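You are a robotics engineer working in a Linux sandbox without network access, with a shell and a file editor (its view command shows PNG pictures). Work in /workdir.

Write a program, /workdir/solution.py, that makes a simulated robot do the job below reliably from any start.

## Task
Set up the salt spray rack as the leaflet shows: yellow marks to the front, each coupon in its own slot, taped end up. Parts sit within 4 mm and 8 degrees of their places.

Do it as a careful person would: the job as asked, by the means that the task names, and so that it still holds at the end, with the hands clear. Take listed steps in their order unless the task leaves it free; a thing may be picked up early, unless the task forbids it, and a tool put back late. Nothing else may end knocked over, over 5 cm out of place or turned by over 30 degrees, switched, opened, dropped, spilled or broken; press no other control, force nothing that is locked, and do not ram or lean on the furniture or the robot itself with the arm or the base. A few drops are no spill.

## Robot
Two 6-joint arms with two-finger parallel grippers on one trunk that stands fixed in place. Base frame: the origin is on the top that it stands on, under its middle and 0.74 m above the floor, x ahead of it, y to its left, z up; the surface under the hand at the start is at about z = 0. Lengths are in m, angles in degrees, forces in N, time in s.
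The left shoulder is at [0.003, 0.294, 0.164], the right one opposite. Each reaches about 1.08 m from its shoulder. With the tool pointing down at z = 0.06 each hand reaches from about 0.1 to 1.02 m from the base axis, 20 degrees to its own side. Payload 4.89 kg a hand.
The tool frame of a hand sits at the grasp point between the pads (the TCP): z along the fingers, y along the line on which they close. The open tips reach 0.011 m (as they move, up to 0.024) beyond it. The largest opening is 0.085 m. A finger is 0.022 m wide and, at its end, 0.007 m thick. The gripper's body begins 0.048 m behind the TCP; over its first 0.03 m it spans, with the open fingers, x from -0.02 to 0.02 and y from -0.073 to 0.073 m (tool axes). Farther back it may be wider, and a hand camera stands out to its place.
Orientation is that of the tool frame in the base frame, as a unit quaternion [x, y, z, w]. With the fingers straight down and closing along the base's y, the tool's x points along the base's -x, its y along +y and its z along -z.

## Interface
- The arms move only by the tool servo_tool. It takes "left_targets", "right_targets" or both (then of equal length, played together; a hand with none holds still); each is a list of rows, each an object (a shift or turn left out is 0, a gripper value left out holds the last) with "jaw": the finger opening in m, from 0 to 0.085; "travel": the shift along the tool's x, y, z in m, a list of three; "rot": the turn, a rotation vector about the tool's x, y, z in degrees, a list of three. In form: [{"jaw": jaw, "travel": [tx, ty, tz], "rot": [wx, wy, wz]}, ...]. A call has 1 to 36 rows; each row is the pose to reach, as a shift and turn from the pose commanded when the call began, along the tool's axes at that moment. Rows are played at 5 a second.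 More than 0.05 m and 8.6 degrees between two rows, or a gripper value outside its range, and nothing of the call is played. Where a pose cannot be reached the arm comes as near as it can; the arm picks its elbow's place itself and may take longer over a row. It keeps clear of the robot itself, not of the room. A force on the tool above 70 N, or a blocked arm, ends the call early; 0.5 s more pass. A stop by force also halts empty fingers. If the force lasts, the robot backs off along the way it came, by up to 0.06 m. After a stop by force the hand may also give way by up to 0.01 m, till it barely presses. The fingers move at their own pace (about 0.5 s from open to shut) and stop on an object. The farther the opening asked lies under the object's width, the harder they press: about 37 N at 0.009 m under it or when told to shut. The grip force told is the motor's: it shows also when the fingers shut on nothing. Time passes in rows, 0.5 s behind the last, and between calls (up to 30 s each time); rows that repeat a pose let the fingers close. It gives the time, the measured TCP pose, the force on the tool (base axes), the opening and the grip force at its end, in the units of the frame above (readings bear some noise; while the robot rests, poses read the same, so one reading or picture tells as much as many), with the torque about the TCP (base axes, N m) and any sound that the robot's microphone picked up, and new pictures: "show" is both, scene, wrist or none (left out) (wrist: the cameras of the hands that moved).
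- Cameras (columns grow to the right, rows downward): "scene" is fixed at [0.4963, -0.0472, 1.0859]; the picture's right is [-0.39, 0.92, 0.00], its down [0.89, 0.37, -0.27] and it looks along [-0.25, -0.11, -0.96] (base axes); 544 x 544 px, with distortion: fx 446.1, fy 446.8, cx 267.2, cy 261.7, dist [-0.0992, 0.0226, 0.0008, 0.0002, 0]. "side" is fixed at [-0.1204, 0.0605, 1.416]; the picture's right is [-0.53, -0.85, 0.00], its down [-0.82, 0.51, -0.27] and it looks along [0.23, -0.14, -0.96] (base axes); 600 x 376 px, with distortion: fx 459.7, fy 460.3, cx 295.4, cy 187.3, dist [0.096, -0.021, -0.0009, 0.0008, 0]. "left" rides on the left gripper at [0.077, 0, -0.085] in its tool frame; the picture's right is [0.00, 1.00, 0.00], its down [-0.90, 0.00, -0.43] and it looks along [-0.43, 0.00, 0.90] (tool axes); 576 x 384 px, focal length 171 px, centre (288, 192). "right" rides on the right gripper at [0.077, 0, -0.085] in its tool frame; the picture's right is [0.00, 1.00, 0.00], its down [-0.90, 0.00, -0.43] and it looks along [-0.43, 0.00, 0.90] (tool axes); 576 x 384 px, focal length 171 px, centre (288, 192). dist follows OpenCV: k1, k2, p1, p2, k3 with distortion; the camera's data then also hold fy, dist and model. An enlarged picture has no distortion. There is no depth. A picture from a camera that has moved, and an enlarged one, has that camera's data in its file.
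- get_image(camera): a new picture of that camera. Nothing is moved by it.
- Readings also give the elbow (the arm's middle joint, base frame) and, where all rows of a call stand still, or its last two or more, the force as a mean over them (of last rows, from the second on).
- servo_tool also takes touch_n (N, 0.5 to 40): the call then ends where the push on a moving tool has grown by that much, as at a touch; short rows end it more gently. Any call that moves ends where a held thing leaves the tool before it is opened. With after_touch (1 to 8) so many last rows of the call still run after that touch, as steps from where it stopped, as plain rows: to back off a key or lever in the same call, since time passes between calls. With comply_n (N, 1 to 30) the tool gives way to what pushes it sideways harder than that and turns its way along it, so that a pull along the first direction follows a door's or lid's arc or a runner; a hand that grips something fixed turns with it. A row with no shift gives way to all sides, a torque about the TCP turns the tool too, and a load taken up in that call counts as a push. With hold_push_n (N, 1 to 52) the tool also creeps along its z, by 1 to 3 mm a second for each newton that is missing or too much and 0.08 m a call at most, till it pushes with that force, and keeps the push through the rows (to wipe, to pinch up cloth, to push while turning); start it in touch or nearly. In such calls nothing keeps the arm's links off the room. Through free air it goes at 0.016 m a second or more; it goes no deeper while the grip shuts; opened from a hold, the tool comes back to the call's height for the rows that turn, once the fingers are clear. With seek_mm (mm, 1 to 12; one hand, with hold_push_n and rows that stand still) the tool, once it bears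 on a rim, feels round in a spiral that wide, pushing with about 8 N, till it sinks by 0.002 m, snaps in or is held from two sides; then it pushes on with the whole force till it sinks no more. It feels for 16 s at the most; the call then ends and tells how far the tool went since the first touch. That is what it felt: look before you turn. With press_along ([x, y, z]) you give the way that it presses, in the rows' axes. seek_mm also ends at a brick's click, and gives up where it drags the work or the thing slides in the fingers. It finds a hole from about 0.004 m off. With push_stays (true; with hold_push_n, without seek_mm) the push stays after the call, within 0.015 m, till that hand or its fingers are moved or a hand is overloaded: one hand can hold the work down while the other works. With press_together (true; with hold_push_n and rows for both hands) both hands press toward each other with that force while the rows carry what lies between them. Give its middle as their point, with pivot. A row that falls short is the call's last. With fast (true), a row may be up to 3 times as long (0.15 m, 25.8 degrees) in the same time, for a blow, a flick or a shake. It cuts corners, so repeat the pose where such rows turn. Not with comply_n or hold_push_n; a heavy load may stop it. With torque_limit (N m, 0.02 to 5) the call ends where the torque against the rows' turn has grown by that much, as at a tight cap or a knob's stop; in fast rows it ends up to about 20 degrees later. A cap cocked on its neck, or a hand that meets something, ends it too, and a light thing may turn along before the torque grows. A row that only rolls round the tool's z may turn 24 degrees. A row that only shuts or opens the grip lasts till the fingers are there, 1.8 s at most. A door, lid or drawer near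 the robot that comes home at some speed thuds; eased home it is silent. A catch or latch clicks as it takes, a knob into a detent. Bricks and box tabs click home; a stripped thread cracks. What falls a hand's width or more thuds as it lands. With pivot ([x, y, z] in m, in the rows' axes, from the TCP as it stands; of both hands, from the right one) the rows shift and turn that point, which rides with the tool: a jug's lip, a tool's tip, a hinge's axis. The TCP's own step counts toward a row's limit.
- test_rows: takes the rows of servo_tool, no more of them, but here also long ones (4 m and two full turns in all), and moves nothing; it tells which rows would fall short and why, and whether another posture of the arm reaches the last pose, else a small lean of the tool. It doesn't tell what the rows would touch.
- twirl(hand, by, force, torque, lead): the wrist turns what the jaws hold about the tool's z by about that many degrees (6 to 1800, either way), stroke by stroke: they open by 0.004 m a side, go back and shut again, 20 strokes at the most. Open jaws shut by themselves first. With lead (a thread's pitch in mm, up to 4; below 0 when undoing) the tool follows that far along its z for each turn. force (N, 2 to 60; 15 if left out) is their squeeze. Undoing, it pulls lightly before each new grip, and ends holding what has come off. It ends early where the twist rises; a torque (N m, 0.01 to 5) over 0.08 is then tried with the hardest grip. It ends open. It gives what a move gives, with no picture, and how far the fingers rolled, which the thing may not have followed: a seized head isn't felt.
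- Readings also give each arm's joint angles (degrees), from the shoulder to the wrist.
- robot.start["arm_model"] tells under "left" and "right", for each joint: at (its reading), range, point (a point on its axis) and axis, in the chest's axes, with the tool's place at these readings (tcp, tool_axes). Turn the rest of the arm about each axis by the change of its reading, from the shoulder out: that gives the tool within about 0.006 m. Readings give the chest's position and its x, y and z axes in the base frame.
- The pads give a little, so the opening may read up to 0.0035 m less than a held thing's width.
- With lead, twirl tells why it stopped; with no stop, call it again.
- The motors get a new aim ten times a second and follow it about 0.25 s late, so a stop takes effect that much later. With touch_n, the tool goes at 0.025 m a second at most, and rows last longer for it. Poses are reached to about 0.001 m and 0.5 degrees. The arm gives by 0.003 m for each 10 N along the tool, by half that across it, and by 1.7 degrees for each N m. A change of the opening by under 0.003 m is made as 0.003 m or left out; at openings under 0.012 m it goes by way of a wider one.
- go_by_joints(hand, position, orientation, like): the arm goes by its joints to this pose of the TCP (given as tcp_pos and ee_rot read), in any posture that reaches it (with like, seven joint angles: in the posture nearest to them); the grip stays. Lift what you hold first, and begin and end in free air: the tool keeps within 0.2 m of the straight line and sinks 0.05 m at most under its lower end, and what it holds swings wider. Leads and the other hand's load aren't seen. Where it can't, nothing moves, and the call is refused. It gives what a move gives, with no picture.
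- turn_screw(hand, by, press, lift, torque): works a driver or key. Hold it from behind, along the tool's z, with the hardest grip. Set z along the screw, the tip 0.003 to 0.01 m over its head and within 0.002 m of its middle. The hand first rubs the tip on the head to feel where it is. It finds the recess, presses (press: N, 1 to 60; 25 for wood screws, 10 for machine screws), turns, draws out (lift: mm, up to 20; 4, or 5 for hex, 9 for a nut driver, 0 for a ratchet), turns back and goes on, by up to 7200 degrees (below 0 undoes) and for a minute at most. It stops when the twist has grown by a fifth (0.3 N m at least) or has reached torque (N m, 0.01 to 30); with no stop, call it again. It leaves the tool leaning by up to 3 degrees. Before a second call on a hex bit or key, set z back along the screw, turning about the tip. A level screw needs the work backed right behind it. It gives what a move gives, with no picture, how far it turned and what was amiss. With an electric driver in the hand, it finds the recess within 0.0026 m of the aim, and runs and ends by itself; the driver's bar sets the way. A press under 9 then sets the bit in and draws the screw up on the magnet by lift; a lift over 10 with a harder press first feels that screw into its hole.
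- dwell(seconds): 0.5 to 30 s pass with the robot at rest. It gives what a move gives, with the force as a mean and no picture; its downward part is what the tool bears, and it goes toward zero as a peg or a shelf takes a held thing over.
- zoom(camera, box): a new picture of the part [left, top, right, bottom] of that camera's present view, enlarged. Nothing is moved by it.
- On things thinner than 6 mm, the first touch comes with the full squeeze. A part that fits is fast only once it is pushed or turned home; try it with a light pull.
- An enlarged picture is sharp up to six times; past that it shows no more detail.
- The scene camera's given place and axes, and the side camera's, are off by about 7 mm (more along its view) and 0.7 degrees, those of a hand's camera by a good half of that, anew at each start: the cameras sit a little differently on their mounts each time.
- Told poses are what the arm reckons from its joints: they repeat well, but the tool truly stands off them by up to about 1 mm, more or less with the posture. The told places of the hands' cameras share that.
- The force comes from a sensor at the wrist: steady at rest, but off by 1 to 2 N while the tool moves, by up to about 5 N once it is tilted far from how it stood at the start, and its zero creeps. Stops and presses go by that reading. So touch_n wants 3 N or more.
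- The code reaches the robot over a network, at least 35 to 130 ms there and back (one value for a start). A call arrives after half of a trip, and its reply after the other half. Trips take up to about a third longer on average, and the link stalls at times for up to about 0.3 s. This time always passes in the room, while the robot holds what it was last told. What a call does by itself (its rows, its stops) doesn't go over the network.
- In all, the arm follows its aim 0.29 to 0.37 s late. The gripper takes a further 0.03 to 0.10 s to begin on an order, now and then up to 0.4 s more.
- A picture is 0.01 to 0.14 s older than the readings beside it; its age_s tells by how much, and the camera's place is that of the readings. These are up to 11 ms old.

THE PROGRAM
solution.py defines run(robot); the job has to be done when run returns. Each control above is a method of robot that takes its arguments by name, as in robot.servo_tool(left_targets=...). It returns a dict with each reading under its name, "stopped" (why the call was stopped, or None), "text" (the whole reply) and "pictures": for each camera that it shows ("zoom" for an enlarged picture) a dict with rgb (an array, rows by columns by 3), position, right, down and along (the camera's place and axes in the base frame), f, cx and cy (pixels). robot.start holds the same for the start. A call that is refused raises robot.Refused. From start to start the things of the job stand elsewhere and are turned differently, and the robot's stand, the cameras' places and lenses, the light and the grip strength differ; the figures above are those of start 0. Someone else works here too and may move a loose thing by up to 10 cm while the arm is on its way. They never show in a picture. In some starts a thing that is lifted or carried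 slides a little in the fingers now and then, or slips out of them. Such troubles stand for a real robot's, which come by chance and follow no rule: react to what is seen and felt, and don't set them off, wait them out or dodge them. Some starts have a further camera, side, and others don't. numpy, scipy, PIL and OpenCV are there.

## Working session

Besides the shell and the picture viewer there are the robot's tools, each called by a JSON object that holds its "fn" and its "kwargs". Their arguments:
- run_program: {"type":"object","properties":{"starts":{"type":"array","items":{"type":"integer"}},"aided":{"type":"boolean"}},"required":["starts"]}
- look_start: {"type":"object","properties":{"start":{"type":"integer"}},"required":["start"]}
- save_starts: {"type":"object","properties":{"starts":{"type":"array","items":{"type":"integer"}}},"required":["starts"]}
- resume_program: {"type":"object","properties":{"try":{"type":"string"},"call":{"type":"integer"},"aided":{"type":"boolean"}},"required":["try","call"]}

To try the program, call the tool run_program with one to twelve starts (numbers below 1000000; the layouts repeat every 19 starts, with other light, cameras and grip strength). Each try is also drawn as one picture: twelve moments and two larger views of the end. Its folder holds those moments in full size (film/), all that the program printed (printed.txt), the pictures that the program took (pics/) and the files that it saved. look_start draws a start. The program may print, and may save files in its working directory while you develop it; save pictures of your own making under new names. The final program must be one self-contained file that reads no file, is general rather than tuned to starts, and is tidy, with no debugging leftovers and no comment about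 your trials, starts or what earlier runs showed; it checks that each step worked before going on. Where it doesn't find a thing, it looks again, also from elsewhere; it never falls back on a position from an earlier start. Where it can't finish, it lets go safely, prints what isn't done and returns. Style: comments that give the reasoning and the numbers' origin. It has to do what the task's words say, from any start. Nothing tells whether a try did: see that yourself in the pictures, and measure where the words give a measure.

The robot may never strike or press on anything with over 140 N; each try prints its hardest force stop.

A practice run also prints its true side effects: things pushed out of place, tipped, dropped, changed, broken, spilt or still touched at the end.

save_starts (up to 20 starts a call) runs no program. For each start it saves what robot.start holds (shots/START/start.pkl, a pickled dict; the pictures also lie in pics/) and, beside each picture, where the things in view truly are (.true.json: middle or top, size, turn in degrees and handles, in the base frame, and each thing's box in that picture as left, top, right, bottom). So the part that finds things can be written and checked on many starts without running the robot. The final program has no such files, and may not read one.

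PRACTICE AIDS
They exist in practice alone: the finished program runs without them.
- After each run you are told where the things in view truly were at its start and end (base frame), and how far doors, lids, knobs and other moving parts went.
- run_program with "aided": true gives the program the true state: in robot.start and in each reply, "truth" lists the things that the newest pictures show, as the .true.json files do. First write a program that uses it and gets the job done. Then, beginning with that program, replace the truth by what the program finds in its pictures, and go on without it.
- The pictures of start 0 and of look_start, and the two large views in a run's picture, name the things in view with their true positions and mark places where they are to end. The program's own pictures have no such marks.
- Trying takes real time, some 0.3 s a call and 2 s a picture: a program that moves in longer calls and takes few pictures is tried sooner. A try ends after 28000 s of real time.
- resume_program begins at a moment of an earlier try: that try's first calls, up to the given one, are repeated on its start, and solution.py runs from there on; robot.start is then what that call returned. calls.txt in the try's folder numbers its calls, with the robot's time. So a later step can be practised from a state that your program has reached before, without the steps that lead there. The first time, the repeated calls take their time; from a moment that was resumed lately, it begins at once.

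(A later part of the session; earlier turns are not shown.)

```bash
cd /workdir && cat src/10_geom.py src/40_parts.py src/50_arms.py
```

```text
"""Sets up the salt spray rack as its leaflet shows.

1. The hand cameras sweep the table. Things are found by their colours and measured by fitting their
   edges, which also tells how the two cameras truly sit.
2. In the leaflet's order (combs, coupons from the back row to the front, collectors, funnels) each part
   gets the hand and grasp that have room at both ends. It is measured again before it is gripped and in
   the fingers, is let into its seat by touch, and is looked at once it has been let go.
3. A part that has moved or slipped out is searched for and taken up as it lies, if need be by way of a
   stop on the table. At the end the rack is looked over from all sides.
"""
from collections import Counter, namedtuple
from contextlib import suppress
from copy import copy
from functools import cached_property

import cv2
import numpy as np
from scipy.optimize import linear_sum_assignment
from scipy.spatial.transform import Rotation

# ------------------------------------------------------------------ poses
# A pose is a 4 x 4 matrix; lengths are in m, angles in degrees.


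def pose(p=(0, 0, 0), R=None):
    T = np.eye(4)
    T[:3, 3] = p
    if R is not None:
        T[:3, :3] = R
    return T


def shift(x=0.0, y=0.0, z=0.0):
    return pose((x, y, z))


def turn(axis, angle):
    return pose(R=Rotation.from_euler(axis, angle, degrees=True).as_matrix())


def flat(x, y, yaw, z=0.0):
    """The pose of something that stands upright."""
    return shift(x, y, z) @ turn("z", yaw)


def small(v):
    """The pose for a shift v[:3] and a rotation vector v[3:] (radians)."""
    return pose(v[:3], cv2.Rodrigues(np.asarray(v[3:6], float))[0])


def inv(T):
    return pose(-T[:3, :3].T @ T[:3, 3], T[:3, :3].T)


def apply(T, P):
    return np.asarray(P, float) @ T[:3, :3].T + T[:3, 3]


def rotvec(T):
    return Rotation.from_matrix(T[:3, :3]).as_rotvec(degrees=True)


def yaw_of(T):
    return np.degrees(np.arctan2(T[1, 0], T[0, 0]))


def norm(v):
    return np.linalg.norm(v, axis=-1)


def unit(v):
    v = np.asarray(v, float)
    return v / np.maximum(norm(v), 1e-12)[..., None]


def angle(a, b):
    return np.degrees(np.arccos(np.clip(unit(a) @ unit(b), -1, 1)))


def gap(A, B):
    """How far apart two poses are: (m, degrees)."""
    return norm(A[:3, 3] - B[:3, 3]), norm(rotvec(inv(A) @ B))


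def between(A, B, t):
    R = Rotation.from_rotvec(t * rotvec(inv(A) @ B), degrees=True).as_matrix()
    return pose(A[:3, 3] + t * (B[:3, 3] - A[:3, 3]), A[:3, :3] @ R)


def frame(p, z, x):
    """The pose at p with this z axis and the x axis as near to x as can be."""
    z = unit(z)
    x = unit(np.asarray(x, float) - z * (z @ np.asarray(x, float)))
    return pose(p, np.column_stack([x, np.cross(z, x), z]))


def grid(area, step, z):
    """Points at the height z all over an area, given by its near, far, right and left edge."""
    near, far, right, left = area
    return np.stack(np.meshgrid(np.arange(near, far, step), np.arange(right, left, step), z), -1).reshape(-1, 3)


DOWN = turn("y", 180)  # the tool's fingers straight down


# ------------------------------------------------------------------ the things
# Sizes were measured in close pictures. Each thing's frame has its origin in the
# middle of its foot and z up; the front of base and comb (yellow mark) is -y.
PLAY = 0.01  # the jaws open this much wider than what they are to hold
ALL_ROUND = range(-165, 181, 15)
ACROSS = [turn("z", 90), turn("z", -90)]
# Leaning by about 40 degrees, the hand's camera sees a long part end on, which tells little.
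END_ON = range(25, 55)


class Grasp:
    """The tool's pose in a part's frame, for pads that reach `depth` past the origin of F.

    The jaws close along F's y. `pitch` leans the hand about that line, away from
    F's z. To `skim` is to go on down until the fingertips touch what the part lies on."""

    def __init__(self, F, width, pitch, depth, cost=0.0, skim=False):
        self.T = F @ turn("y", pitch) @ DOWN @ shift(z=depth - tip_reach(width))
        self.width, self.cost, self.skim = width, cost + abs(pitch) / 30, skim

    def suits(self, solids):
        """Whether the open hand can come in without meeting the part itself."""
        path = np.array([self.T @ shift(z=-d) for d in (0, 0.01, 0.02, 0.04)])
        return clearance(solids, *carried(path, hand_spheres(min(self.width + PLAY, OPEN)))).min() > 0.002


def corner_grasp(F, width, pitch, cost=0.0, skim=False):
    """A grasp that puts the pads' lowest corner level with F's origin (they are 22 mm wide)."""
    p = np.radians(pitch)
    return Grasp(F @ shift(z=0.004 * np.cos(p) + 0.011 * abs(np.sin(p))), width, pitch, 0.004, cost, skim)


def shy_grasps(z, width):
    """Grasps of an upright part, z up, with the pads drawn back from its far side, for where that has no room."""
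    return [Grasp(shift(0, np.sign(pitch) * back, z) @ ACROSS[0], width, pitch, 0.008, cost + 2 * (pitch in END_ON))
            for back, cost in ((0.004, 2), (0.007, 3)) for pitch in range(-50, 51, 10) if pitch]


def grounded(look, T):
    """The pose T, raised or lowered till the thing touches the table."""
    return shift(z=-apply(T, look.corners)[:, 2].min()) @ T


class Kind:
    """`spheres` are its shape while it is carried, `alike` the turns about z that leave
    it the same, `rests` the ways in which it can be put down, and `falls` others that it may fall into."""

    def __init__(self, name, look, solids=None, spheres=(), grasps=(), alike=(0,), rests=(), falls=()):
        self.name, self.look, self.solids = name, look, solids or look.solids
        self.spheres, self.grasps = np.array(spheres), [grasp for grasp in grasps if grasp.suits(self.solids)]
        self.alike = np.array([turn("z", a) for a in alike])
        self.round = len(alike) > 2
        self.rests = [grounded(look, T) for T in rests]
        self.lies = [*rests, *falls]


class Thing:
    """T is where it was last seen; unless `known`, it may be somewhere else by now."""

    def __init__(self, kind):
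        self.kind, self.name = kind, kind.name
        self.T, self.known = None, False

    @property
    def look(self):
        return self.kind.look

    def solids(self):
        return [s.moved(self.T) for s in self.kind.solids]

    def middle(self):
        return apply(self.T, self.look.centre)

    def points(self):
        return apply(self.T, self.look.spot[:40])


def painted(paint, *solids):
    return [Block(s, paint) for s in solids]


POCKET_X, SOCKET_X, PLATE_Z = 0.044, 0.125, 0.018
_POCKETS = [box(x - 0.0335, x + 0.0335, -0.0545, 0.0545, 0.016, 0.025) for x in (-POCKET_X, POCKET_X)]
_SOCKETS = [drum(0.0215, 0.016, 0.034, x) for x in (-SOCKET_X, SOCKET_X)]
# The plate's edges are rounded, so its outline is a little smaller than the plate.
BASE = Kind(
    "base",
    Look(0.008, *painted("grey", box(-0.1546, 0.1546, -0.0646, 0.0646, 0, 0.0172), *_POCKETS, *_SOCKETS),
         *painted("grey", *[drum(0.0168, 0.0341, 0.0341, x) for x in (-SOCKET_X, SOCKET_X)]),
         Block(box(-0.1505, 0.1505, -0.0634, -0.0576, 0.0183, 0.0183), "yellow")),
    [box(-0.155, 0.155, -0.065, 0.065, 0, PLATE_Z), *_POCKETS, *_SOCKETS])
HOLDERS, HOLDER_DEPTH = [shift(x, y, 0.004) for x in (-0.082, 0, 0.082) for y in (-0.034, 0.034)], 0.016
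STAND = Kind("stand", Look(0.008, *painted("beige", box(-0.115, 0.115, -0.05, 0.05, 0, 0.004), *[
    box(-0.0312, 0.0312, -0.0073, 0.0073, -0.001, 0.0158).moved(T) for T in HOLDERS])))
REST = Kind("rest", Look(0.006, Block(box(-0.065, 0.065, -0.022, 0.022, 0, 0.034), "beige")))
# The leaflet leans back by 30 degrees over its foot plate and prop.
_SHEET = shift(0, -0.0965, 0.003) @ turn("x", -30)
LEAFLET = Kind("leaflet", Look(0.012, Block(box(-0.21, 0.21, 0, 0.002, 0, 0.3).moved(_SHEET), "white")),
               [box(-0.21, 0.21, 0, 0.05, 0, 0.3, 0.001).moved(_SHEET),
                box(-0.21, 0.21, -0.097, 0.097, 0, 0.004, 0.001), box(-0.21, 0.21, 0.02, 0.097, 0, 0.2, 0.001)])

# A comb is held across its width, the pads 3.5 mm over the pocket's rim. The other grasps
# are for one that has tumbled, which is stood on its end and then taken anew.
COMB = Kind(
    "comb",
    Look(0.004, Block(box(-0.029, 0.029, -0.05, 0.05, 0, 0.026), "white"),
         Block(box(-0.02, 0.02, -0.048, -0.04, 0.0263, 0.0263), "yellow"),
         *painted("shade", *[box(-0.0256, 0.0256, y, y + 0.0073, 0.026, 0.026) for y in (-0.03, 0, 0.03)])),
    spheres=[(x, y, 0.013, 0.015) for x in (-0.017, 0.017) for y in (-0.038, -0.013, 0.013, 0.038)],
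    grasps=[corner_grasp(shift(0, y, 0.0105) @ F, 0.058, pitch, abs(y) / 0.015)
            for y in (0, -0.015, 0.015, -0.03, 0.03) for F in ACROSS for pitch in range(-45, 46, 15)]
    + [Grasp(shift(0, y, 0.013) @ F, 0.058, pitch, 0.004, 3)
       for y in (-0.03, 0.03) for F in ACROSS for pitch in ALL_ROUND if abs(pitch) >= 45]
    + [Grasp(shift(0, y, 0.013) @ turn("x", a), 0.026, pitch, 0.01, 5)
       for y in (-0.025, 0.025) for a in (-90, 90) for pitch in ALL_ROUND],
    rests=[turn("x", a) for a in (0, 90, -90)], falls=[turn("y", a) for a in (90, -90, 180)])

# A coupon is held by its edges, else by the tape, so that its test faces stay clean.
# One that lies flat is skimmed off by its edges or its ends, and one that is propped up is taken by what stands out.
_COUPON_GRASPS = (
    [Grasp(shift(z=z) @ ACROSS[0], 0.05, pitch, depth, cost + 2 * (pitch in END_ON))
     for z, depth, cost in ((0.059, 0.014, 0), (0.067, 0.008, 1)) for pitch in range(-80, 81, 10)]
    + shy_grasps(0.062, 0.05)
    + [Grasp(shift(z=z) @ ACROSS[0], 0.05, pitch, 0.005, cost + 2 * (pitch in END_ON))
       for z, cost in ((0.058, 3), (0.038, 4), (0.016, 5)) for pitch in ALL_ROUND if abs(pitch) >= 45]
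    + [Grasp(shift(x, 0, 0.067), 0.0035, pitch, 0.008, 4 + abs(x) / 0.012)
       for x in (0, -0.014, 0.014) for pitch in range(-60, 61, 15)]
    + [corner_grasp(shift(0, -0.002, z) @ turn("x", 90) @ F, 0.05, pitch, cost, True)
       for z, cost in ((0.056, 4), (0.038, 5), (0.018, 7)) for F in ACROSS for pitch in range(-45, 46, 15)]
    + [corner_grasp(shift(x, -0.002, 0.0375) @ turn("x", 90) @ turn("z", a), 0.075, pitch, 8, True)
       for x in (0, -0.015, 0.015) for a in (0, 180) for pitch in (-30, 0, 30)]
    + [Grasp(shift(z=z) @ ACROSS[0], 0.05, pitch, 0.0015, 9)
       for z in (0.005, 0.027, 0.048, 0.07) for pitch in ALL_ROUND if abs(pitch) >= 45]
    + [Grasp(shift(x, 0, 0.0375) @ turn("x", 90) @ turn("z", a), 0.075, pitch, 0.003, 9)
       for x in (0, -0.018, 0.018) for a in (0, 180) for pitch in range(-90, 91, 15)]
    + [Grasp(shift(x, 0, z), 0.003, pitch, 0.003, 10)
       for x in (-0.02, 0.02) for z in (0.005, 0.038, 0.07) for pitch in ALL_ROUND[1::2]])
COUPONS = [Kind(
    paint,
    Look(0.004, Block(box(-0.02485, 0.02485, -0.0015, 0.0015, 0, 0.067), paint),
         Block(box(-0.0251, 0.0251, -0.00176, 0.00176, 0.066, 0.0752), "tape")),
    [box(-0.025, 0.025, -0.0015, 0.0015, 0, 0.075)],
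    [(x, 0, z, 0.005) for x in (-0.021, -0.007, 0.007, 0.021) for z in (0.004, 0.02, 0.037, 0.054, 0.071)],
    _COUPON_GRASPS, (0, 180), [turn("x", 90)], [np.eye(4)]) for paint in FINISHES]
# The stand as it is first seen, with a coupon of some finish in each holder.
FULL_STAND = Kind(
    "stand",
    Look(0.008, *STAND.look.blocks, *[Block(block.solid.moved(T), paint) for T in HOLDERS
                                      for block, paint in zip(COUPONS[0].look.blocks, ("finish", "tape"))]),
    [box(-0.115, 0.115, -0.05, 0.05, 0, 0.079, 0.005)])

COLLECTOR = Kind(
    "collector", Look(0.004, Block(drum(0.016, 0, 0.0674), "clear"), Block(drum(0.0156, 0.0673, 0.0744), "cap")),
    [drum(0.016, 0, 0.075)], [(0, 0, z, 0.018) for z in (0.014, 0.03, 0.046, 0.062)],
    [Grasp(shift(z=0.058), 0.032, pitch, 0.014, pitch in END_ON) for pitch in range(-45, 46, 15)]
    + shy_grasps(0.062, 0.032)
    + [Grasp(shift(z=z), 0.032, pitch, 0.007, cost + (pitch in END_ON))
       for z, cost in ((0.056, 1), (0.038, 2), (0.016, 3)) for pitch in ALL_ROUND],
    range(0, 360, 15), [np.eye(4), turn("x", 90)], [turn("x", 180)])

# A funnel is held by the band under its rim, else by the spout.
# Lying on band and spout, its axis is 68 degrees from upright.
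FUNNEL = Kind(
    "funnel",
    Look(0.004, Block(drum(0.028, 0.03, 0.06), "orange", foot=0.006),
         *painted("orange", drum(0.028, 0.06, 0.072), drum(0.009, 0.0265, 0.03), drum(0.005, 0, 0.029))),
    [drum(0.028, 0.057, 0.072), drum(0.023, 0.049, 0.057), drum(0.017, 0.04, 0.049),
     drum(0.011, 0.027, 0.04), drum(0.005, 0, 0.03)],
    [(0, 0, 0.005, 0.006), (0, 0, 0.022, 0.01), (0, 0, 0.058, 0.031)],
    [Grasp(shift(z=0.066), 0.056, pitch, 0.012) for pitch in ALL_ROUND]
    + [corner_grasp(shift(z=0.069) @ turn("x", 180), 0.056, pitch, 3) for pitch in range(-60, 61, 15)]
    + [Grasp(shift(z=0.012), 0.01, pitch, 0.003, 4) for pitch in ALL_ROUND if abs(pitch) >= 60],
    range(0, 360, 15), [turn("x", 68)], [np.eye(4), turn("x", 180)])
# One that has rolled against something is taken by its wall, with a finger in the mouth. The wall is
# 3 mm thick, and its curve keeps a flat pad 3 mm farther off.
FUNNEL.grasps += [corner_grasp(shift(0, y, 0.0625), 0.006, pitch, 6)
                  for y in (-0.025, 0.025) for pitch in range(-30, 31, 15)]


# ------------------------------------------------------------------ moving the arms
class Trouble(Exception):
    """A step did not go as planned; the caller looks again and tries anew."""


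class Short(Trouble):
    """The robot's own guard has held an arm back."""


class Arms:
    """The robot's latest readings, and poses turned into rows of servo_tool."""

    def __init__(self, robot):
        self.robot, self.state = robot, dict(robot.start)

    def call(self, name, **arguments):
        try:
            reply = getattr(self.robot, name)(**arguments)
        except self.robot.Refused as refusal:
            raise Trouble(f"a call was refused ({refusal})") from None
        self.state.update(reply)
        return reply

    def tool(self, hand):
        R = Rotation.from_quat(self.state[hand + "_ee_rot"]).as_matrix()
        return pose(self.state[hand + "_tcp_pos"], R)

    def joints(self, hand):
        return np.delete(np.array(self.state[hand + "_joint angles"], float), 2)

    def jaw(self, hand):
        return float(np.clip(self.state[hand + "_gripper_width"], 0, OPEN))

    def follow(self, hand, poses, step, rest=0, touch=None):
        """Plays a path of closely spaced poses; tells whether it ended early at a touch of so many N.

        Rows are picked from it as far apart as `step` (m) and the turn that goes
        with it (8 degrees for 45 mm) allow; `rest` rows let the arm come to rest."""
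        poses = np.asarray(poses)
        while len(poses):
            D = inv(self.tool(hand)) @ poses
            moves = np.hstack([D[:, :3, 3], Rotation.from_matrix(D[:, :3, :3]).as_rotvec(degrees=True)])
            picked, last = [], np.zeros(6)
            for i, move in enumerate(moves):
                ahead = moves[min(i + 1, len(moves) - 1)] - last
                if i == len(moves) - 1 or max(norm(ahead[:3]), norm(ahead[3:]) * 0.045 / 8) > step:
                    picked.append(i)
                    last = move
                    if len(picked) == 36 - rest or norm(move[3:]) > 150:
                        break
            aim, poses = poses[picked[-1]], poses[picked[-1] + 1:]
            picked += picked[-1:] * (0 if len(poses) else rest)
            rows = [{"travel": moves[i, :3].tolist(), "rot": moves[i, 3:].tolist()} for i in picked]
            options = {"touch_n": touch} if touch else {}
            stopped = self.call("servo_tool", **{hand + "_targets": rows}, **options)["stopped"]
            if stopped and "as was asked" in stopped:
                return True
            if stopped:
                raise Trouble(stopped)
            if gap(self.tool(hand), aim)[0] > 0.012:
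                raise Short(f"the {hand} arm fell short")
        return False

    def line(self, hand, T, step=0.03, rest=0, touch=None):
        now = self.tool(hand)
        far, turned = gap(now, T)
        n = int(4 * max(far, turned * 0.045 / 8) / step) + 1
        return self.follow(hand, [between(now, T, (i + 1) / n) for i in range(n)], step, rest, touch)

    def settle(self, hand, T):
        """Goes straight to T and takes out what the move left over."""
        for _ in range(3):
            far, turned = gap(self.tool(hand), T)
            if far > 0.0004 or turned > 0.2:
                self.line(hand, T, 0.012, rest=2)

    def set_jaw(self, hand, jaw):
        self.call("servo_tool", **{hand + "_targets": [{"jaw": float(np.clip(jaw, 0, OPEN))}] * 2})
```

```bash
cd /workdir && cat src/75_body.py src/55_plan.py
```

```text
# ------------------------------------------------------------------ getting about and looking
# An empty hand travels 20 mm above whatever stands loose (79 mm at most), so that it does
# not matter if something has been moved there. Until the leaflet is found it stays above that.
OVER_LOOSE, OVER_LEAFLET = 0.1, 0.29
# A load is carried low and slowly (m a row), so that it does not get far if it slips out.
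TRAVEL_STEP, CARRY_STEP = 0.045, 0.022
BEFORE_MAST = 106  # the first joint turns up to here before the mast is in the arm's way
# Postures with the hand high up, in which an arm can wait; at HOME it is over its own side.
PARKS = np.array([(q1, q2, q3, q2 + q3, 90, 0) for q1 in range(-150, BEFORE_MAST, 15)
                  for q2, q3 in ((0, 50), (0, 25), (-20, 70), (-40, 90), (-20, 95), (15, 40))], float)
HOME = np.array([0.0, -20, 70, 50, 90, 0])


class Grip:
    """What a hand holds. T is the tool's pose in the thing's frame; `plain` is whether it was well seen."""

    def __init__(self, hand, thing, width, T):
        self.hand, self.thing, self.width, self.T, self.plain = hand, thing, width, T, True


def at_large(hand, Q):
    """Which postures have the hand neither behind the mast nor over the other shoulder, where it gets hemmed in."""
    X = skeleton(hand, Q)[0][:, :3, 3] * MIRROR[hand]
    return ((Q[:, 0] < BEFORE_MAST) & ((X[:, 0] > 0.03) | (X[:, 1] < -0.1))
            & (norm(X[:, :2] - ARM_FOOT[:2] * (1, -1)) > 0.22))


def patch(X, reach):
    """Points on a square of the table about X, at the height of things that lie on it."""
    return np.array([(X[0] + a, X[1] + b, 0.03) for a in (-reach, 0, reach) for b in (-reach, 0, reach)])


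class Body(Arms):
    """The robot in its scene: it looks at things and finds its way round them."""

    def __init__(self, robot):
        super().__init__(robot)
        self.scene, self.grip = Scene(), None
        self.cameras = {hand: Camera(robot.start["pictures"][hand]) for hand in HANDS}
        self.busy = HANDS[0]  # the hand that travelled last
        self.trail = []  # the hands that were driven, each with the corners of its way, last first
        # The shoulders stay as they are until it has been seen what stands near them.
        self.locks = {hand: self.joints(hand)[0] + np.array([-1.5, 1.5]) for hand in HANDS}

    def call(self, name, **arguments):
        reply = super().call(name, **arguments)
        if self.grip:
            self.grip.thing.T = self.tool(self.grip.hand) @ inv(self.grip.T)
            if "left the tool" in (reply.get("stopped") or ""):
                name = self.grip.thing.name
                self.lose()
                raise Trouble(f"the {name} has slipped out")
        return reply

    def tool(self, hand):
        """The tool's true pose, as far as the errors of the joints are known."""
        return small(self.cameras[hand].joint_errors @ twists(hand, self.joints(hand))) @ super().tool(hand)

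    def lose(self):
        """Opens the hand and takes its part to be somewhere on the table below."""
        grip, self.grip = self.grip, None
        grip.thing.T = grounded(grip.thing.look, grip.thing.T)
        self.set_jaw(grip.hand, grip.width + PLAY)

    def holds(self, hand):
        return self.grip is not None and self.grip.hand == hand

    def arm(self, hand, skin=0.0):
        return arm_solids(hand, self.joints(hand), hand_spheres(self.jaw(hand)), skin)

    def floor(self, hand):
        return 0 if self.holds(hand) else OVER_LOOSE if self.scene.leaflet.known else OVER_LEAFLET

    def space(self, hand, alone=False):
        """The room that an arm has now; `alone` leaves the other arm out."""
        thing = load = None
        if self.holds(hand):
            thing = self.grip.thing
            load = np.column_stack([apply(inv(self.grip.T), thing.kind.spheres[:, :3]), thing.kind.spheres[:, 3]])
        solids, q = self.scene.obstacles(thing), self.joints(hand)
        return Space(hand, self.jaw(hand), solids, self.scene.table,
                     self.locks[hand] if self.locks else swing(hand, q, solids),
                     None if alone else self.joints(other(hand)), load)

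    def swings(self, move=None):
        """How far each arm can swing now, or once a move has been made."""
        postures, solids = {hand: self.joints(hand) for hand in HANDS}, self.scene.obstacles(move and move.thing)
        if move:
            postures[move.hand] = solve_arm(move.hand, move.put)[0]
            solids += [s.moved(move.place.rest()) for s in move.thing.kind.solids]
        return {hand: swing(hand, postures[hand], solids) for hand in HANDS}

    def drive(self, hand, q, detours=True):
        """Moves an arm into a posture; tells whether there was a way. It halts at each corner, not to cut it."""
        came = [corner for arm, corners in self.trail[:-9:-1] if arm == hand for corner in corners]
        legs = self.space(hand).route(self.joints(hand), q, self.floor(hand), detours, came)
        step = CARRY_STEP if self.holds(hand) else TRAVEL_STEP
        if legs:
            self.trail.append((hand, [leg[0] for leg in legs[::-1]]))
        try:
            for leg in legs or []:
                self.follow(hand, skeleton(hand, stretch(leg, 0.004))[0], step, rest=2 * (leg is legs[-1]))
        except Short:
            return False
        return bool(legs)

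    def parks(self, hand, poses):
        """Postures, best first, in which the other arm is high up and lets this one into the poses.

        It has to do so for the first two; for later ones it can still be moved."""
        idle, now = other(hand), self.joints(other(hand))
        goals = solve_arm(hand, poses)
        goals = goals[~np.isnan(goals[:, 0])]
        Q = np.vstack([goals, stretch([self.joints(hand), *goals], 0.08)])

        def room(q):
            return Space(hand, self.jaw(hand), [], self.scene.table, neighbour=q).gaps(Q)[:, 2]

        wanted = np.minimum(room(None), 0.03) - 0.005
        if np.all(room(now) >= wanted) and self.tool(idle)[2, 3] > 0.33:
            return [now]
        space = self.space(idle, alone=True)
        parks = np.unique(space.swung(PARKS + [0, 0, 0, 0, 0, now[5]]), axis=0)
        parks = [(room(q), q) for q in parks[space.roomy(parks, OVER_LEAFLET)]]
        parks.sort(key=lambda park: (max(np.max(wanted - park[0]), 0), norm((park[1] - now) * SWEEP)))
        return [q for rooms, q in parks if np.all((rooms > np.minimum(wanted, -0.004))[:min(len(goals), 2)])][:6]

    def park(self, hand, postures):
        return any(np.array_equal(q, self.joints(hand)) or self.drive(hand, q, detours)
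                   for detours, count in ((False, 6), (True, 2)) for q in postures[:count])

    def travel(self, hand, T, then=()):
        """Takes a hand to the pose T, with room for the poses that come `then`; tells whether it got there."""
        q = solve_arm(hand, T)[0]
        if np.isnan(q).any():
            return False
        if self.holds(other(hand)):  # that arm is to stay as it is
            return self.drive(hand, q)
        self.busy = hand
        parks = self.parks(hand, [T, *then])
        if not parks:
            return False
        if self.park(other(hand), parks) and self.drive(hand, q):
            return True
        self.draw_back(hand)
        return self.park(other(hand), self.parks(hand, [T, *then])) and self.drive(hand, q)

    def draw_back(self, first):
        """Takes both arms HOME. Where they bar each other, they go back the way that they came."""
        def home(hand):
            return self.drive(hand, self.space(hand).swung(HOME + [0, 0, 0, 0, 0, self.joints(hand)[5]]))

        for hand, corners in self.trail[:-5:-1]:
            first_home = home(first)
            if home(other(first)) and (first_home or home(first)):
                break
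            self.drive(hand, corners[-1])

    def look(self, hand, points=None, margin=0.015):
        """A view through the hand's camera, enlarged to the points if any are given."""
        camera, tool = self.cameras[hand], self.tool(hand)
        part = camera.part(None if points is None else apply(inv(tool @ MOUNT), points), margin)
        picture = self.call("zoom", camera=hand, box=part)["pictures"]["zoom"]
        if tool[2, 3] > OVER_LEAFLET:
            camera.balance(picture)
        robot = (arm_solids(hand, self.joints(hand), [], 0.01)[:-1] + MAST
                 + self.arm(other(hand), 0.008)
                 + [Solid(tool @ shift(*s[:3]), (0, 0, 0), s[3], True) for s in hand_spheres(self.jaw(hand))[:-3]])
        return View(picture, camera, super().tool(hand), twists(hand, self.joints(hand)), robot)

    def effort(self, hand, Q):
        """How far it is to these postures (m); a change of hands counts as a metre, for the other has to make room."""
        return norm((Q - self.joints(hand)) * SWEEP) + (hand != self.busy)

    def around(self, points, distance, count, hands=HANDS, slopes=(45, 58, 72), subject=None, margin=0.015):
        """Up to `count` views of the points from `distance` away, from sides that are open and differ.

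        The sides are drawn anew each time, so that a second look shows something new."""
        rng, X = self.scene.rng, (points.min(0) + points.max(0)) / 2
        a, e = (np.radians(v).ravel() for v in np.meshgrid(np.arange(0, 360, 30) + rng.uniform(0, 30), slopes))
        sights = np.column_stack([np.cos(a) * np.cos(e), np.sin(a) * np.cos(e), -np.sin(e)])
        laden = self.arm(self.grip.hand) if self.grip else []
        near = [s for s in self.scene.hiding(subject) + FIXED + laden if s.distance(X) < distance]
        hidden = np.array([np.any([s.blocks(X - distance * d, points) for s in near], 0).mean() for d in sights])
        if subject and subject.kind in COUPONS:
            hidden += 0.6 * (1 - np.abs(sights @ subject.T[:3, 1])) ** 2
        # The points are put 15 degrees above the picture's middle, clear of the fingers.
        tools = np.array([frame(X - distance * d, d, np.cross(d, UP)) @ turn("z", roll) @ turn("x", -15) @ inv(MOUNT)
                          for d in sights for roll in (0, 90, 180, 270)])
        sights, cost = np.repeat(sights, 4, 0), np.repeat(5 * hidden, 4) + 1 + tools[:, 2, 2]
        Q, costs = {hand: solve_arm(hand, tools) for hand in hands}, {}
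        for hand in hands:
            space = self.space(hand, alone=True)
            space.solids += grown(laden, GUARD_OTHER + 0.025)  # that arm has still to move a little
            costs[hand] = np.where(space.roomy(Q[hand], self.floor(hand)) & at_large(hand, Q[hand]), cost, np.inf)
        views = []
        for _ in range(count + 2):
            total = {h: costs[h] + np.nan_to_num(self.effort(h, Q[h])) for h in hands}
            hand = min(hands, key=lambda h: total[h].min())
            i = total[hand].argmin()
            if len(views) == count or np.isinf(total[hand][i]):
                break
            if self.jaw(hand) < 0.05:
                self.set_jaw(hand, 0.06)
            if self.travel(hand, tools[i]):
                views.append(self.look(hand, points, margin))
            costs[hand][i] = np.inf
            for h in hands:
                costs[h] += 3 * np.exp(-(angle(sights, sights[i]) / (0.7 * (90 - np.mean(slopes)) + 12)) ** 2)
        return views

    def sweep(self, times=2, views=()):
        """Adds views from high up until each spot of the table has been seen so many times, or cannot be."""
        X = grid(self.scene.table + (0.02, 0, 0.02, 0), 0.05, 0.03)
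        views, things, offers = list(views), self.scene.leaflet.solids() if self.scene.leaflet.known else [], []

        def worth(eye, seen):  # beyond half a metre things get too small
            return seen * np.minimum(0.5 / norm(X - eye), 1) ** 2

        for hand in HANDS:
            space = self.space(hand, alone=True)
            Q = space.draw(self.scene.rng, 1500)
            Q = Q[(np.abs(skeleton(hand, Q)[0][:, 2, 3] - 0.37) < 0.12) & at_large(hand, Q)]
            fixed = things + MAST + arm_solids(other(hand), self.joints(other(hand)), [], 0.01)[:3]
            for q in Q[space.roomy(Q, self.floor(hand))][:120]:
                tool = skeleton(hand, q)[0][0]
                eye, (x, y, z) = (tool @ MOUNT)[:3, 3], apply(inv(tool @ MOUNT), X).T
                seen = (np.abs(x) < z) & (y > -z) & (y < 0.15 * z)  # the part of the picture above the fingers
                for s in fixed + arm_solids(hand, q, [], 0.01)[:5]:
                    seen[seen] = ~s.blocks(eye, X[seen])
                offers.append((hand, q, tool, eye, worth(eye, seen)))
        need = times - sum(worth(view.T[:3, 3], view.sees(X, things)) for view in views) + np.zeros(len(X))
        for _ in range(16):
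            gains = [np.minimum(need.clip(0), offer[4]).sum() for offer in offers]
            if max(gains, default=0) < 6:
                break
            efforts = [2 + self.effort(*offer[:2]) for offer in offers]
            hand, _, tool, eye, shown = offers.pop(np.argmax(np.divide(gains, efforts)))
            if self.travel(hand, tool):
                views.append(self.look(hand, X[shown > 0], 0.03))
                need -= worth(eye, views[-1].sees(X, things))
                offers = [offer for offer in offers if norm(offer[3] - eye) > 0.06]
        return views


# ------------------------------------------------------------------ room to move
# Gaps that the robot's own guard keeps, over and above the model of its body:
# to the same arm, to the other arm and to the mast.
GUARD_SELF, GUARD_OTHER, GUARD_MAST = 0.025, 0.033, 0.008
# The room wanted on the way: of hand and of arm to things, and of both beyond the guard.
MARGINS = (0.02, 0.012, 0.012)
# How far the farthest part of the arm moves for a degree of each joint, in m.
SWEEP = np.radians([0.8, 0.8, 0.6, 0.3, 0.27, 0.12])


def stretch(postures, step=0.012):
    """Closely spaced postures on the straight joint moves through those given."""
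    legs = [np.linspace(a, b, int(norm((b - a) * SWEEP) / step) + 2)[1:] for a, b in zip(postures, postures[1:])]
    return np.vstack([postures[0], *legs])


def swing(hand, q, solids):
    """The range in which the first joint can turn from the posture q.

    The shoulder goes round 77 mm over the table: just over a collector that stands there, but not over coupons."""
    Q = q + np.arange(-340, 341)[:, None] * np.eye(6)[0]
    L, r = link_spheres(skeleton(hand, Q)[1])
    room = clearance(solids, L[:, SHOULDER], (r + BULGE)[SHOULDER])
    barred = np.flatnonzero(room < min(room[340] - 1e-5, 0.0005))
    return Q[barred[barred < 340].max(initial=0), 0] + 1, Q[barred[barred > 340].min(initial=680), 0] - 1


class Space:
    """Where one arm may be, with a given jaw opening and load.

    Walls stand on the `table`'s far and side edges; `load` are spheres in the tool frame;
    `neighbour` is the posture of the other arm, or None if that is still to be chosen."""

    def __init__(self, hand, jaw, solids, table, swing=(-180, 180), neighbour=None, load=None):
        self.hand, self.solids, self.table, self.swing, self.load = hand, solids, table, swing, load
        self.spheres = hand_spheres(jaw)
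        idle = other(hand)
        arm = []
        if neighbour is not None:
            T = skeleton(idle, neighbour)[0][0]
            arm = [*arm_solids(idle, neighbour, []), box(-0.02, 0.02, -0.08, 0.08, -0.1, 0.024).moved(T),
                   box(-0.06, 0.105, -0.035, 0.035, -0.15, -0.074).moved(T)]
        self.body = grown(arm + FEET[idle], GUARD_OTHER) + grown(MAST, GUARD_MAST)
        self.foot = grown(FEET[hand], GUARD_OTHER)

    def swung(self, Q):
        """The postures, with the first joint turned no farther than it can be."""
        Q = np.array(Q, float)
        Q[..., 0] = np.clip(Q[..., 0], self.swing[0] + 0.5, self.swing[1] - 0.5)
        return Q

    def draw(self, rng, count):
        """Random postures in which the tool points roughly down."""
        Q = rng.uniform([-130, -50, 30, -40, 55, -165], [140, 60, 150, 40, 125, 165], (count, 6))
        Q[:, 3] += Q[:, 1] + Q[:, 2]
        return self.swung(Q)

    def to_things(self, P, r):
        _, far, right, left = self.table
        booth = np.min([P[..., 2], far - P[..., 0], left - P[..., 1], P[..., 1] - right], 0) - r
        return np.minimum(clearance(self.solids, P, r), booth.min(1))

    def gaps(self, Q):
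        """For each posture the three kinds of room in MARGINS, and the height of forearm and hand."""
        T, links = skeleton(self.hand, Q)
        H, hand_r = carried(T, self.spheres)
        L, link_r = link_spheres(links)
        wrist = LINK_OF >= 5
        body = np.min([clearance(self.body + self.foot, H, hand_r), clearance(self.body, L, link_r),
                       to_links(links, (0, 1, 2, 4), H, hand_r) - GUARD_SELF,
                       to_links(links, (0, 1, 2), L[:, wrist], link_r[wrist]) - GUARD_SELF], 0)
        # A wrist that came over the first joint's axis would make the arm whip round.
        ahead = np.cross(links[:, 1, 1] - links[:, 1, 0], links[:, 6, 1] - links[:, 1, 0])[:, 2] / 0.155
        body = np.minimum(body, -MIRROR[self.hand][1] * ahead - 0.07)
        height = np.minimum((H[..., 2] - hand_r).min(1), (L[..., 2] - link_r)[:, LINK_OF >= 4].min(1))
        # The model is the rougher the farther from the pads: 2 mm more for the hand, 6 for the arm.
        hand = self.to_things(H, hand_r + 0.002 * (np.arange(len(hand_r)) >= PADS))
        if self.load is not None:
            C, load_r = carried(T, self.load)
            hand = np.minimum(hand, self.to_things(C, load_r))
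            body = np.min([body, clearance(self.body, C, load_r) + GUARD_MAST,
                           to_links(links, (0, 1, 2, 4), C, load_r) - 0.01], 0)
        arm = self.to_things(L[:, ~SHOULDER], (link_r + np.maximum(BULGE, 0.006))[~SHOULDER])
        q1 = np.atleast_2d(Q)[:, 0]
        return np.stack([hand, np.where((q1 < self.swing[0]) | (q1 > self.swing[1]), -FAR, arm), body, height], 1)

    def roomy(self, Q, floor):
        """Which of the postures (NaN for none) have the full margins and lie above `floor`."""
        ok = ~np.isnan(Q[:, 0])
        if ok.any():
            ok[ok] = np.all(self.gaps(Q[ok]) >= (*MARGINS, floor), 1)
        return ok

    def room(self, paths):
        """The least room to things and beyond the guard, along each of some short paths of tool poses."""
        paths = np.asarray(paths)
        Q = solve_arm(self.hand, paths).reshape(len(paths), -1, 6)
        with np.errstate(invalid="ignore"):
            ok = np.all(np.abs(np.diff(Q, axis=1, prepend=Q[:, :1])) < 60, (1, 2))
        least = np.full((len(paths), 2), -1.0)
        if ok.any():
            hand, arm, body, _ = self.gaps(Q[ok].reshape(-1, 6)).reshape(ok.sum(), -1, 4).min(1).T
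            least[ok] = np.column_stack([np.minimum(hand, arm), body])
        return least

    def free(self, Q, ends, floor, slope=0.25):
        """Whether the postures have their margins, or less only near one of the `ends` that has less itself."""
        away = norm((Q[:, None] - ends) * SWEEP)[..., None]
        wanted = np.minimum((self.gaps(ends) - 0.002 + slope * away).min(1), (*MARGINS, floor))
        return np.all(self.gaps(Q) >= wanted)

    def rise(self, q, floor):
        """Postures in which the hand stands ever higher over where it is, as far as it can rise."""
        postures, T = [q], skeleton(self.hand, q)[0][0]
        for higher in solve_arm(self.hand, [shift(z=z) @ T for z in (0.02, 0.04, 0.07, 0.11, 0.16, 0.22, 0.3)]):
            if not np.all(np.abs(higher - postures[-1]) < 60):
                break
            if not self.free(stretch([postures[-1], higher]), postures[-1][None], floor, 0):
                break
            postures.append(higher)
        return postures

    def route(self, start, goal, floor, detours, came):
        """Legs (lists of postures) from start to goal: up as little as will do, across, down. Or None."""
        if self.gaps(goal)[0, :3].min() < -0.005:
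            return None
        up, down = self.rise(start, floor), self.rise(goal, floor)
        for i, j in sorted(np.ndindex(len(up), len(down)), key=lambda ij: sum(ij) + max(ij)):
            across = np.array([up[i], down[j]])
            if self.free(stretch(across), across, floor):
                return [leg for leg in (up[:i + 1], across, down[j::-1]) if len(leg) > 1]
        up, down = up[:5], down[:5]
        across = detours and self.search(np.array([up[-1], down[-1]]), floor, came)
        return across and [leg for leg in (up, *zip(across, across[1:]), down[::-1]) if len(leg) > 1]

    def search(self, ends, floor, came):
        """Grows a tree of free moves from each end until the two meet (RRT-Connect).

        The first tree begins with the postures by which the arm `came`."""
        rng = np.random.default_rng(0)
        trees = [[[q]] for q in ends]

        def nearest(tree, q):
            return tree[np.argmin(norm((np.array([branch[-1] for branch in tree]) - q) * SWEEP))]

        def free(a, b):
            return self.free(stretch([a, b], 0.02), ends, floor, 0.1)

        def shortened(path):
            if len(path) < 3:
                return path
            farthest = next(j for j in range(len(path) - 1, 0, -1) if j == 1 or free(path[0], path[j]))
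            return path[:1] + shortened(path[farthest:])

        for q in came:
            if free(nearest(trees[0], q)[-1], q):
                trees[0].append(nearest(trees[0], q) + [q])
        for i, q in enumerate(self.draw(rng, 600)):
            tree, met = trees[i % 2], trees[1 - i % 2]
            branch = nearest(tree, q)
            q = branch[-1] + (q - branch[-1]) * min(1, rng.uniform(0.05, 0.4) / norm((q - branch[-1]) * SWEEP))
            if free(branch[-1], q):
                tree.append(branch + [q])
                if free(q, nearest(met, q)[-1]):
                    return shortened((tree[-1] + nearest(met, q)[::-1])[::-1 if i % 2 else 1])
        return None
```

```bash
cd /workdir && cat devtail.py dbg4.py ed.py an.sh lg.sh; cat ds.py
```

```text
# ======================= development only: logging and injected mishaps =======================
import pickle as _pk, time as _tm, traceback as _tb, os as _os
np.set_printoptions(precision=1, suppress=True, linewidth=200)
_D = dict(job=None, depth=0, truth={}, pics=[], t0=_tm.time())
_LOG = open(_os.environ.get('DEVLOG', 'log.txt'), 'w')
def _say(*a):
    j = _D['job']; print(f"{j.state['time_s']:6.1f}", ' ' * _D['depth'], *a, file=_LOG, flush=True)
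def _kn(n):
    for k in [c.name for c in COUPONS]:
        if n.startswith(k + ' '): return k
    return [k for k in ('stand', 'comb', 'collector', 'rest', 'funnel', 'base', 'leaflet') if k in n][0]
def _err(t):
    if t.T is None: return 'none'
    s = f"{np.round(t.middle() * 1e3).astype(int).tolist()} tilt {angle(t.T[:3, 2], UP):.0f} yaw {yaw_of(t.T):.0f}"
    c = _D['truth'].get(t.name)
    if c:
        x = min(c, key=lambda x: norm(np.array(x['centre']) - t.middle()))
        s += f" ERR {(t.middle() - x['centre']) * 1e3} true tilt {x['tilt']} yaw {x['yaw']:.0f}"
    return s
def _wrap(cls, name, before=None, after=None):
    f = getattr(cls, name)
    def g(self, *a, **k):
        if before: _say(name, before(self, *a, **k)); _D['depth'] += 1
        t = _tm.process_time()
        try: r = f(self, *a, **k)
        finally:
            if before: _D['depth'] -= 1
        if after:
            s = after(self, r, *a, **k)
            if s: _say(name, '->', s, f'[{_tm.process_time() - t:.0f}s]' if _tm.process_time() - t > 2 else '')
        return r
    setattr(cls, name, g)
_call = Arms.call
def _call2(self, name, **k):
    q0 = {h: self.joints(h) for h in HANDS}; T0 = {h: self.tool(h) for h in HANDS}
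    r = _call(self, name, **k); _D['n'] = _D.get('n', 0) + 1; _D['last'] = (q0, T0, k, r.get('text', ''))
    if r.get('truth'):
        tr = {}
        for x in r['truth']: tr.setdefault(_kn(x['name']), []).append(x)
        _D['truth'] = tr
    if r.get('stopped') and 'as was asked' not in r['stopped']: _say('STOP', r['stopped'], f"call {_D['n']}")
    if 'heard' in r.get('text', ''): _say('HEARD', r['text'].split('heard')[1][:30].split('\n')[0])
    return r
Arms.call = _call2
_look = Body.look
def _look2(self, hand, *a, **k):
    v = _look(self, hand, *a, **k); v.id = len(_D['pics'])
    p = {n: x for n, x in self.state['pictures']['zoom'].items()}
    if 'rgb' in p and p['rgb'].size > 100: p['jpg'] = cv2.imencode('.jpg', p.pop('rgb'), [1, 97, cv2.IMWRITE_JPEG_SAMPLING_FACTOR, cv2.IMWRITE_JPEG_SAMPLING_FACTOR_444])[1]
    c = self.cameras[hand]
    _D['pics'].append(dict(hand=hand, T=Arms.tool(self, hand), je=c.joint_errors, w=self.jaw(hand), q={h: self.joints(h) for h in HANDS}, pic=p, truth=_D['truth'], call=_D['n'],
                           cam=(c.error, c.gain), things=[(t.T, t.known) for t in self.scene.things], table=self.scene.table))
    return v
Body.look = _look2
_ids = lambda V: str([getattr(v, 'id', -1) for v in V])
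_match = Scene.match
def _match2(self, *a, **k):
    r = _match(self, *a, **k); _D['score'] = r[0]; _D['best'] = max(_D.get('best', 0), r[0]); return r
Scene.match = _match2
def _best():
    b = _D.get('best', 0); _D['best'] = 0; return f'{b:.2f}'
def _cams(j): return ' '.join(f"{h} {np.r_[c.error[:3, 3] * 1e3, rotvec(c.error)]} {(c.joint_errors * 10).round().astype(int)}" for h, c in j.cameras.items())
_wrap(Job, 'survey', lambda s: '', lambda s, r: f"table {s.scene.table.round(3).tolist()} {_cams(s)}\n" + '\n'.join(f'          {t.name} {t.known} {_err(t)}' for t in s.scene.things))
_wrap(Job, 'search', lambda s, t: f"{t.name} call {_D['n']}", lambda s, r, t: f'{r} {_err(t)}')
_wrap(Job, 'inspect', lambda s, t: t.name, lambda s, r, t: f'{r} {_err(t)}')
_wrap(Job, 'pick', lambda s, m: f"{m.thing.name} {m.hand} cost {m.cost:.1f} g{m.thing.kind.grasps.index(m.grasp)} w{m.grasp.width * 1e3:.0f} lean {angle(m.pick[:3, 2], -UP):.0f}/{angle(m.put[:3, 2], -UP):.0f} {'' if m.place in s.places else 'DETOUR'} call {_D['n']}", lambda s, r, m: '' if r else 'REPLAN')
_wrap(Job, 'put', lambda s, p: f"{p.kind.name} {'' if p in s.places else 'ASIDE'} call {_D['n']}", lambda s, r, p: 'filled' if p.filled() else 'NOT FILLED' if p in s.places else '')
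_wrap(Planner, 'shove', None, lambda s, m: f'SHOVE {s.thing.name} ' + (f'{m.hand} cost {m.cost:.1f} by {(m.put - m.pick)[:3, 3] * 1e3} lean {angle(m.pick[:3, 2], -UP):.0f}' if m else 'None'))
_wrap(Job, 'post_witness', None, lambda s, r: f'{r} {s.tool(other(s.grip.hand))[:3, 3].round(2).tolist()}')
_wrap(Job, 'recover', lambda s: f"call {_D['n']}")
_wrap(Job, 'check', lambda s: '', lambda s, r: f'{r} lost {[t.name for t in s.scene.lost()]}')
_wrap(Planner, 'detour', None, lambda s, r, *p: f'{s.thing.name} {r and round(r.cost, 1)}')
_wrap(Body, 'drive', None, lambda s, r, h, q, d=True: '' if r or not d else f'NO ROUTE {h} {s.joints(h)} {q}')
_wrap(Scene, 'find', None, lambda s, r, t, V, *a, **k: f'{t.name} {r} {_best()} {_ids(V)} {_err(t) if r else ""}')
_wrap(Scene, 'refit', None, lambda s, r, t, V, *a, **k: f"{t.name} {'ok' if r else 'FAILED'} {_D['score']:.2f} {_ids(V)} {_err(t)}" + _best()[:0])
_review = Scene.review
def _review2(self, V, X):
    k = self.known(); _review(self, V, X); _best()
    g = [t.name for t in k if not t.known]
    if g: _say('GONE', g, _ids(V))
Scene.review = _review2
_held = Scene.refit_held
def _held2(self, t, tool, V):
    _best(); T0 = t.T; T = _held(self, t, tool, V)
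    if T is None: _say('held NOT SEEN', _best(), _ids(V)); return T
    t.T = T; d = (t.middle() - apply(T0, t.look.centre)) @ tool[:3, :3] * 1e3
    _say('held', _best(), _ids(V), 'SLID' if norm(d) > 3 else '', d, rotvec(inv(tool) @ T @ inv(T0) @ tool), _err(t).partition('ERR')[2]); return T
Scene.refit_held = _held2
_anchor = Scene.anchor
def _anchor2(self, v, t):
    T = v.told; _anchor(self, v, t); _say('anchor', t.name, f"{_D['score']:.2f}", (v.told[:3, 3] - T[:3, 3]) * 1e3)
Scene.anchor = _anchor2
_judge = Job.judge
def _judge2(self, t, V):
    T = t.T; r = _judge(self, t, V)
    near = [p for p in self.places if p.kind is t.kind and p.ready() and norm(p.rest()[:3, 3] - T[:3, 3]) < .02]
    if near: _say('judge', r, (apply(T, t.look.centre) - apply(near[0].rest(), t.look.centre)) * 1e3, f'{offset(t.kind, T, near[0].rest())[1]:.1f}')
    return r
Job.judge = _judge2
_line = Arms.line
def _line2(self, hand, T, step=.03, rest=0, touch=None):
    r = _line(self, hand, T, step, rest, touch)
    if touch and (r or step < .003): _say('TOUCH' if step > .003 else 'insert', r, 'short by', f'{norm(self.tool(hand)[:3, 3] - T[:3, 3]) * 1e3:.1f}', f"call {_D['n']}")
    return r
Arms.line = _line2
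_init = Trouble.__init__
def _init2(self, m):
    _init(self, m); _say('TROUBLE', m)
    if 'short' in m:
        q0, T0, k, text = _D['last']; j = _D['job']; h = m.split()[1]; rows = k[h + '_targets']
        Q = solve_arm(h, [T0[h] @ small([*r['travel'], *np.radians(r['rot'])]) for r in rows])
        _say('DETAIL', text[:500].replace('\n', ' | '), '\n from', q0, '\n now', j.joints(h), '\n', np.column_stack([Q, j.space(h).gaps(np.nan_to_num(Q)) * 1e3]))
Trouble.__init__ = _init2

def run(robot):
    j = _D['job'] = Job(robot); _D['n'] = 0
    if 'inject' in globals(): inject(j)
    try: j.run()
    except Exception: _tb.print_exc(limit=-4); _say(_tb.format_exc())
    _say('END', f"calls {_D['n']} pics {len(_D['pics'])} cpu {_tm.process_time():.0f} real {_tm.time() - _D['t0']:.0f}")
    if 'DEVLOG' not in _os.environ: _pk.dump(_D['pics'], open('log.pkl', 'wb'))

def inject(j):
    # lets go of some parts on their way, to practise taking them up again
    rng = np.random.default_rng(int(abs(j.tool('left')[0, 3]) * 1e6)); put = Job.put; done = set()
    def put2(s, place):
        t = s.grip.thing
        if place in s.places and t not in done and rng.uniform() < (0.55 if t.kind in COUPONS else 0.3):
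            hand = s.grip.hand; tools, Q, cost = Planner(s, t, s.failed).ways(hand, s.grip, place.goal())
            if len(tools):
                A, B = s.tool(hand), shift(z=.04) @ tools[cost.argmin()]
                T = between(A, B, rng.uniform(0.15, 0.9))
                for _ in range(12):
                    q = solve_arm(hand, T)
                    if not np.isnan(q).any() and s.space(hand, True).gaps(q)[0, :3].min() > .012:
                        if s.travel(hand, T):
                            done.add(t); _say('INJECT drop', t.name, _err(t)); s.lose(); raise Trouble('injected')
                        break
                    T = shift(z=.01) @ T
        done.add(t)
        return put(s, place)
    Job.put = put2
def sub(f,a,b,n=1):
    s=open('/workdir/src/'+f).read();assert s.count(a)>=1,(f,a);assert n==0 or s.count(a)==n,(f,a,s.count(a));open('/workdir/src/'+f,'w').write(s.replace(a,b))
def cut(f,a,b,new):
    s=open('/workdir/src/'+f).read();i=s.index(a);j=s.index(b,i) if b else len(s);open('/workdir/src/'+f,'w').write(s[:i]+new+s[j:])
#!/bin/bash
# an.sh RUN...: the unusual lines of logs
for r in "$@"; do echo "== $r"; grep -E "TROUBLE|STOP|HEARD|GONE|SLID|NOT |FAILED|REPLAN|DETOUR|ASIDE|TOUCH|NO ROUTE|search |witness|judge False|END|Error|insert (False|True short by (1[0-9]|[2-9][0-9]))" runs/$r/log.txt | sed 's/\[[0-9]*, [0-9]*, [0-9]*, [0-9]*, [0-9]*[0-9, ]*\]/[..]/; s/  */ /g' | cut -c1-${W:-125}; done
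#!/bin/bash
# lg.sh run from to: the log without routine lines
grep -v "refit -> .* ok" runs/$1/log.txt | sed 's/\[[0-9]*, [0-9]*, [0-9]*, [0-9]*, [0-9]*[0-9, ]*\]/[..]/' | awk -v a=${2:-0} -v b=${3:-99999} '$1+0>=a && $1+0<=b && $1 ~ /^[0-9]/' | cut -c1-${W:-150}
# how often a dropped part cannot be taken: ds.py n kind... | ds.py list n:kind ...
from drop import *
D=pickle.load(open('drops.pkl','rb'))
def world2(n,name):
    j,t,p,rng=setup(n,name);j.scene.put(t,D[n,name]);return j,t,[p]
def one(a):
    j,t,own=world2(*a);P=Planner(j,t,j.failed);t0=time.time()
    if t.middle()[2]>.2 or t.middle()[0]<j.scene.table[0]: return 'skip',a[0]
    m=P.direct(t.T,own) or P.detour(own)
    r='ok' if m else 'NONE'
    if not m and hasattr(P,'extract') and P.extract(own): r='EXTRACT'
    if r=='NONE' and P.shove(): r='SHOVE'
    if m and m.cost>14: r='dear'
    X=apply(t.T,cloud(t.kind))
    near=[o.name for o in j.scene.known(t) if min(x.distance(X).min() for x in o.solids())<.001]+[n for n,S in(('mast',MAST),('foot',FEET['left']+FEET['right'])) if min(x.distance(X).min() for x in S)<.001]
    return r,a[0],near,'ease',round(P.ease(t.T),1),(t.middle()*1e3).round().astype(int).tolist(),t.T[2,:3].round(2).tolist(),round(time.time()-t0)
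if __name__=='__main__':
    from multiprocessing import Pool
    if sys.argv[1]=='list': jobs=[('list',[(int(a.split(':')[0]),a.split(':')[1]) for a in sys.argv[2:]])]
    else: jobs=[(name,[(n,name) for n in range(int(sys.argv[1]))]) for name in sys.argv[2:]]
    for name,A in jobs:
        with Pool(2) as p: R=p.map(one,A,1)
        print(name,Counter(r[0] for r in R));[print('  ',*r) for r in R if name=='list' or r[0] not in('ok','dear','skip')];sys.stdout.flush()
```

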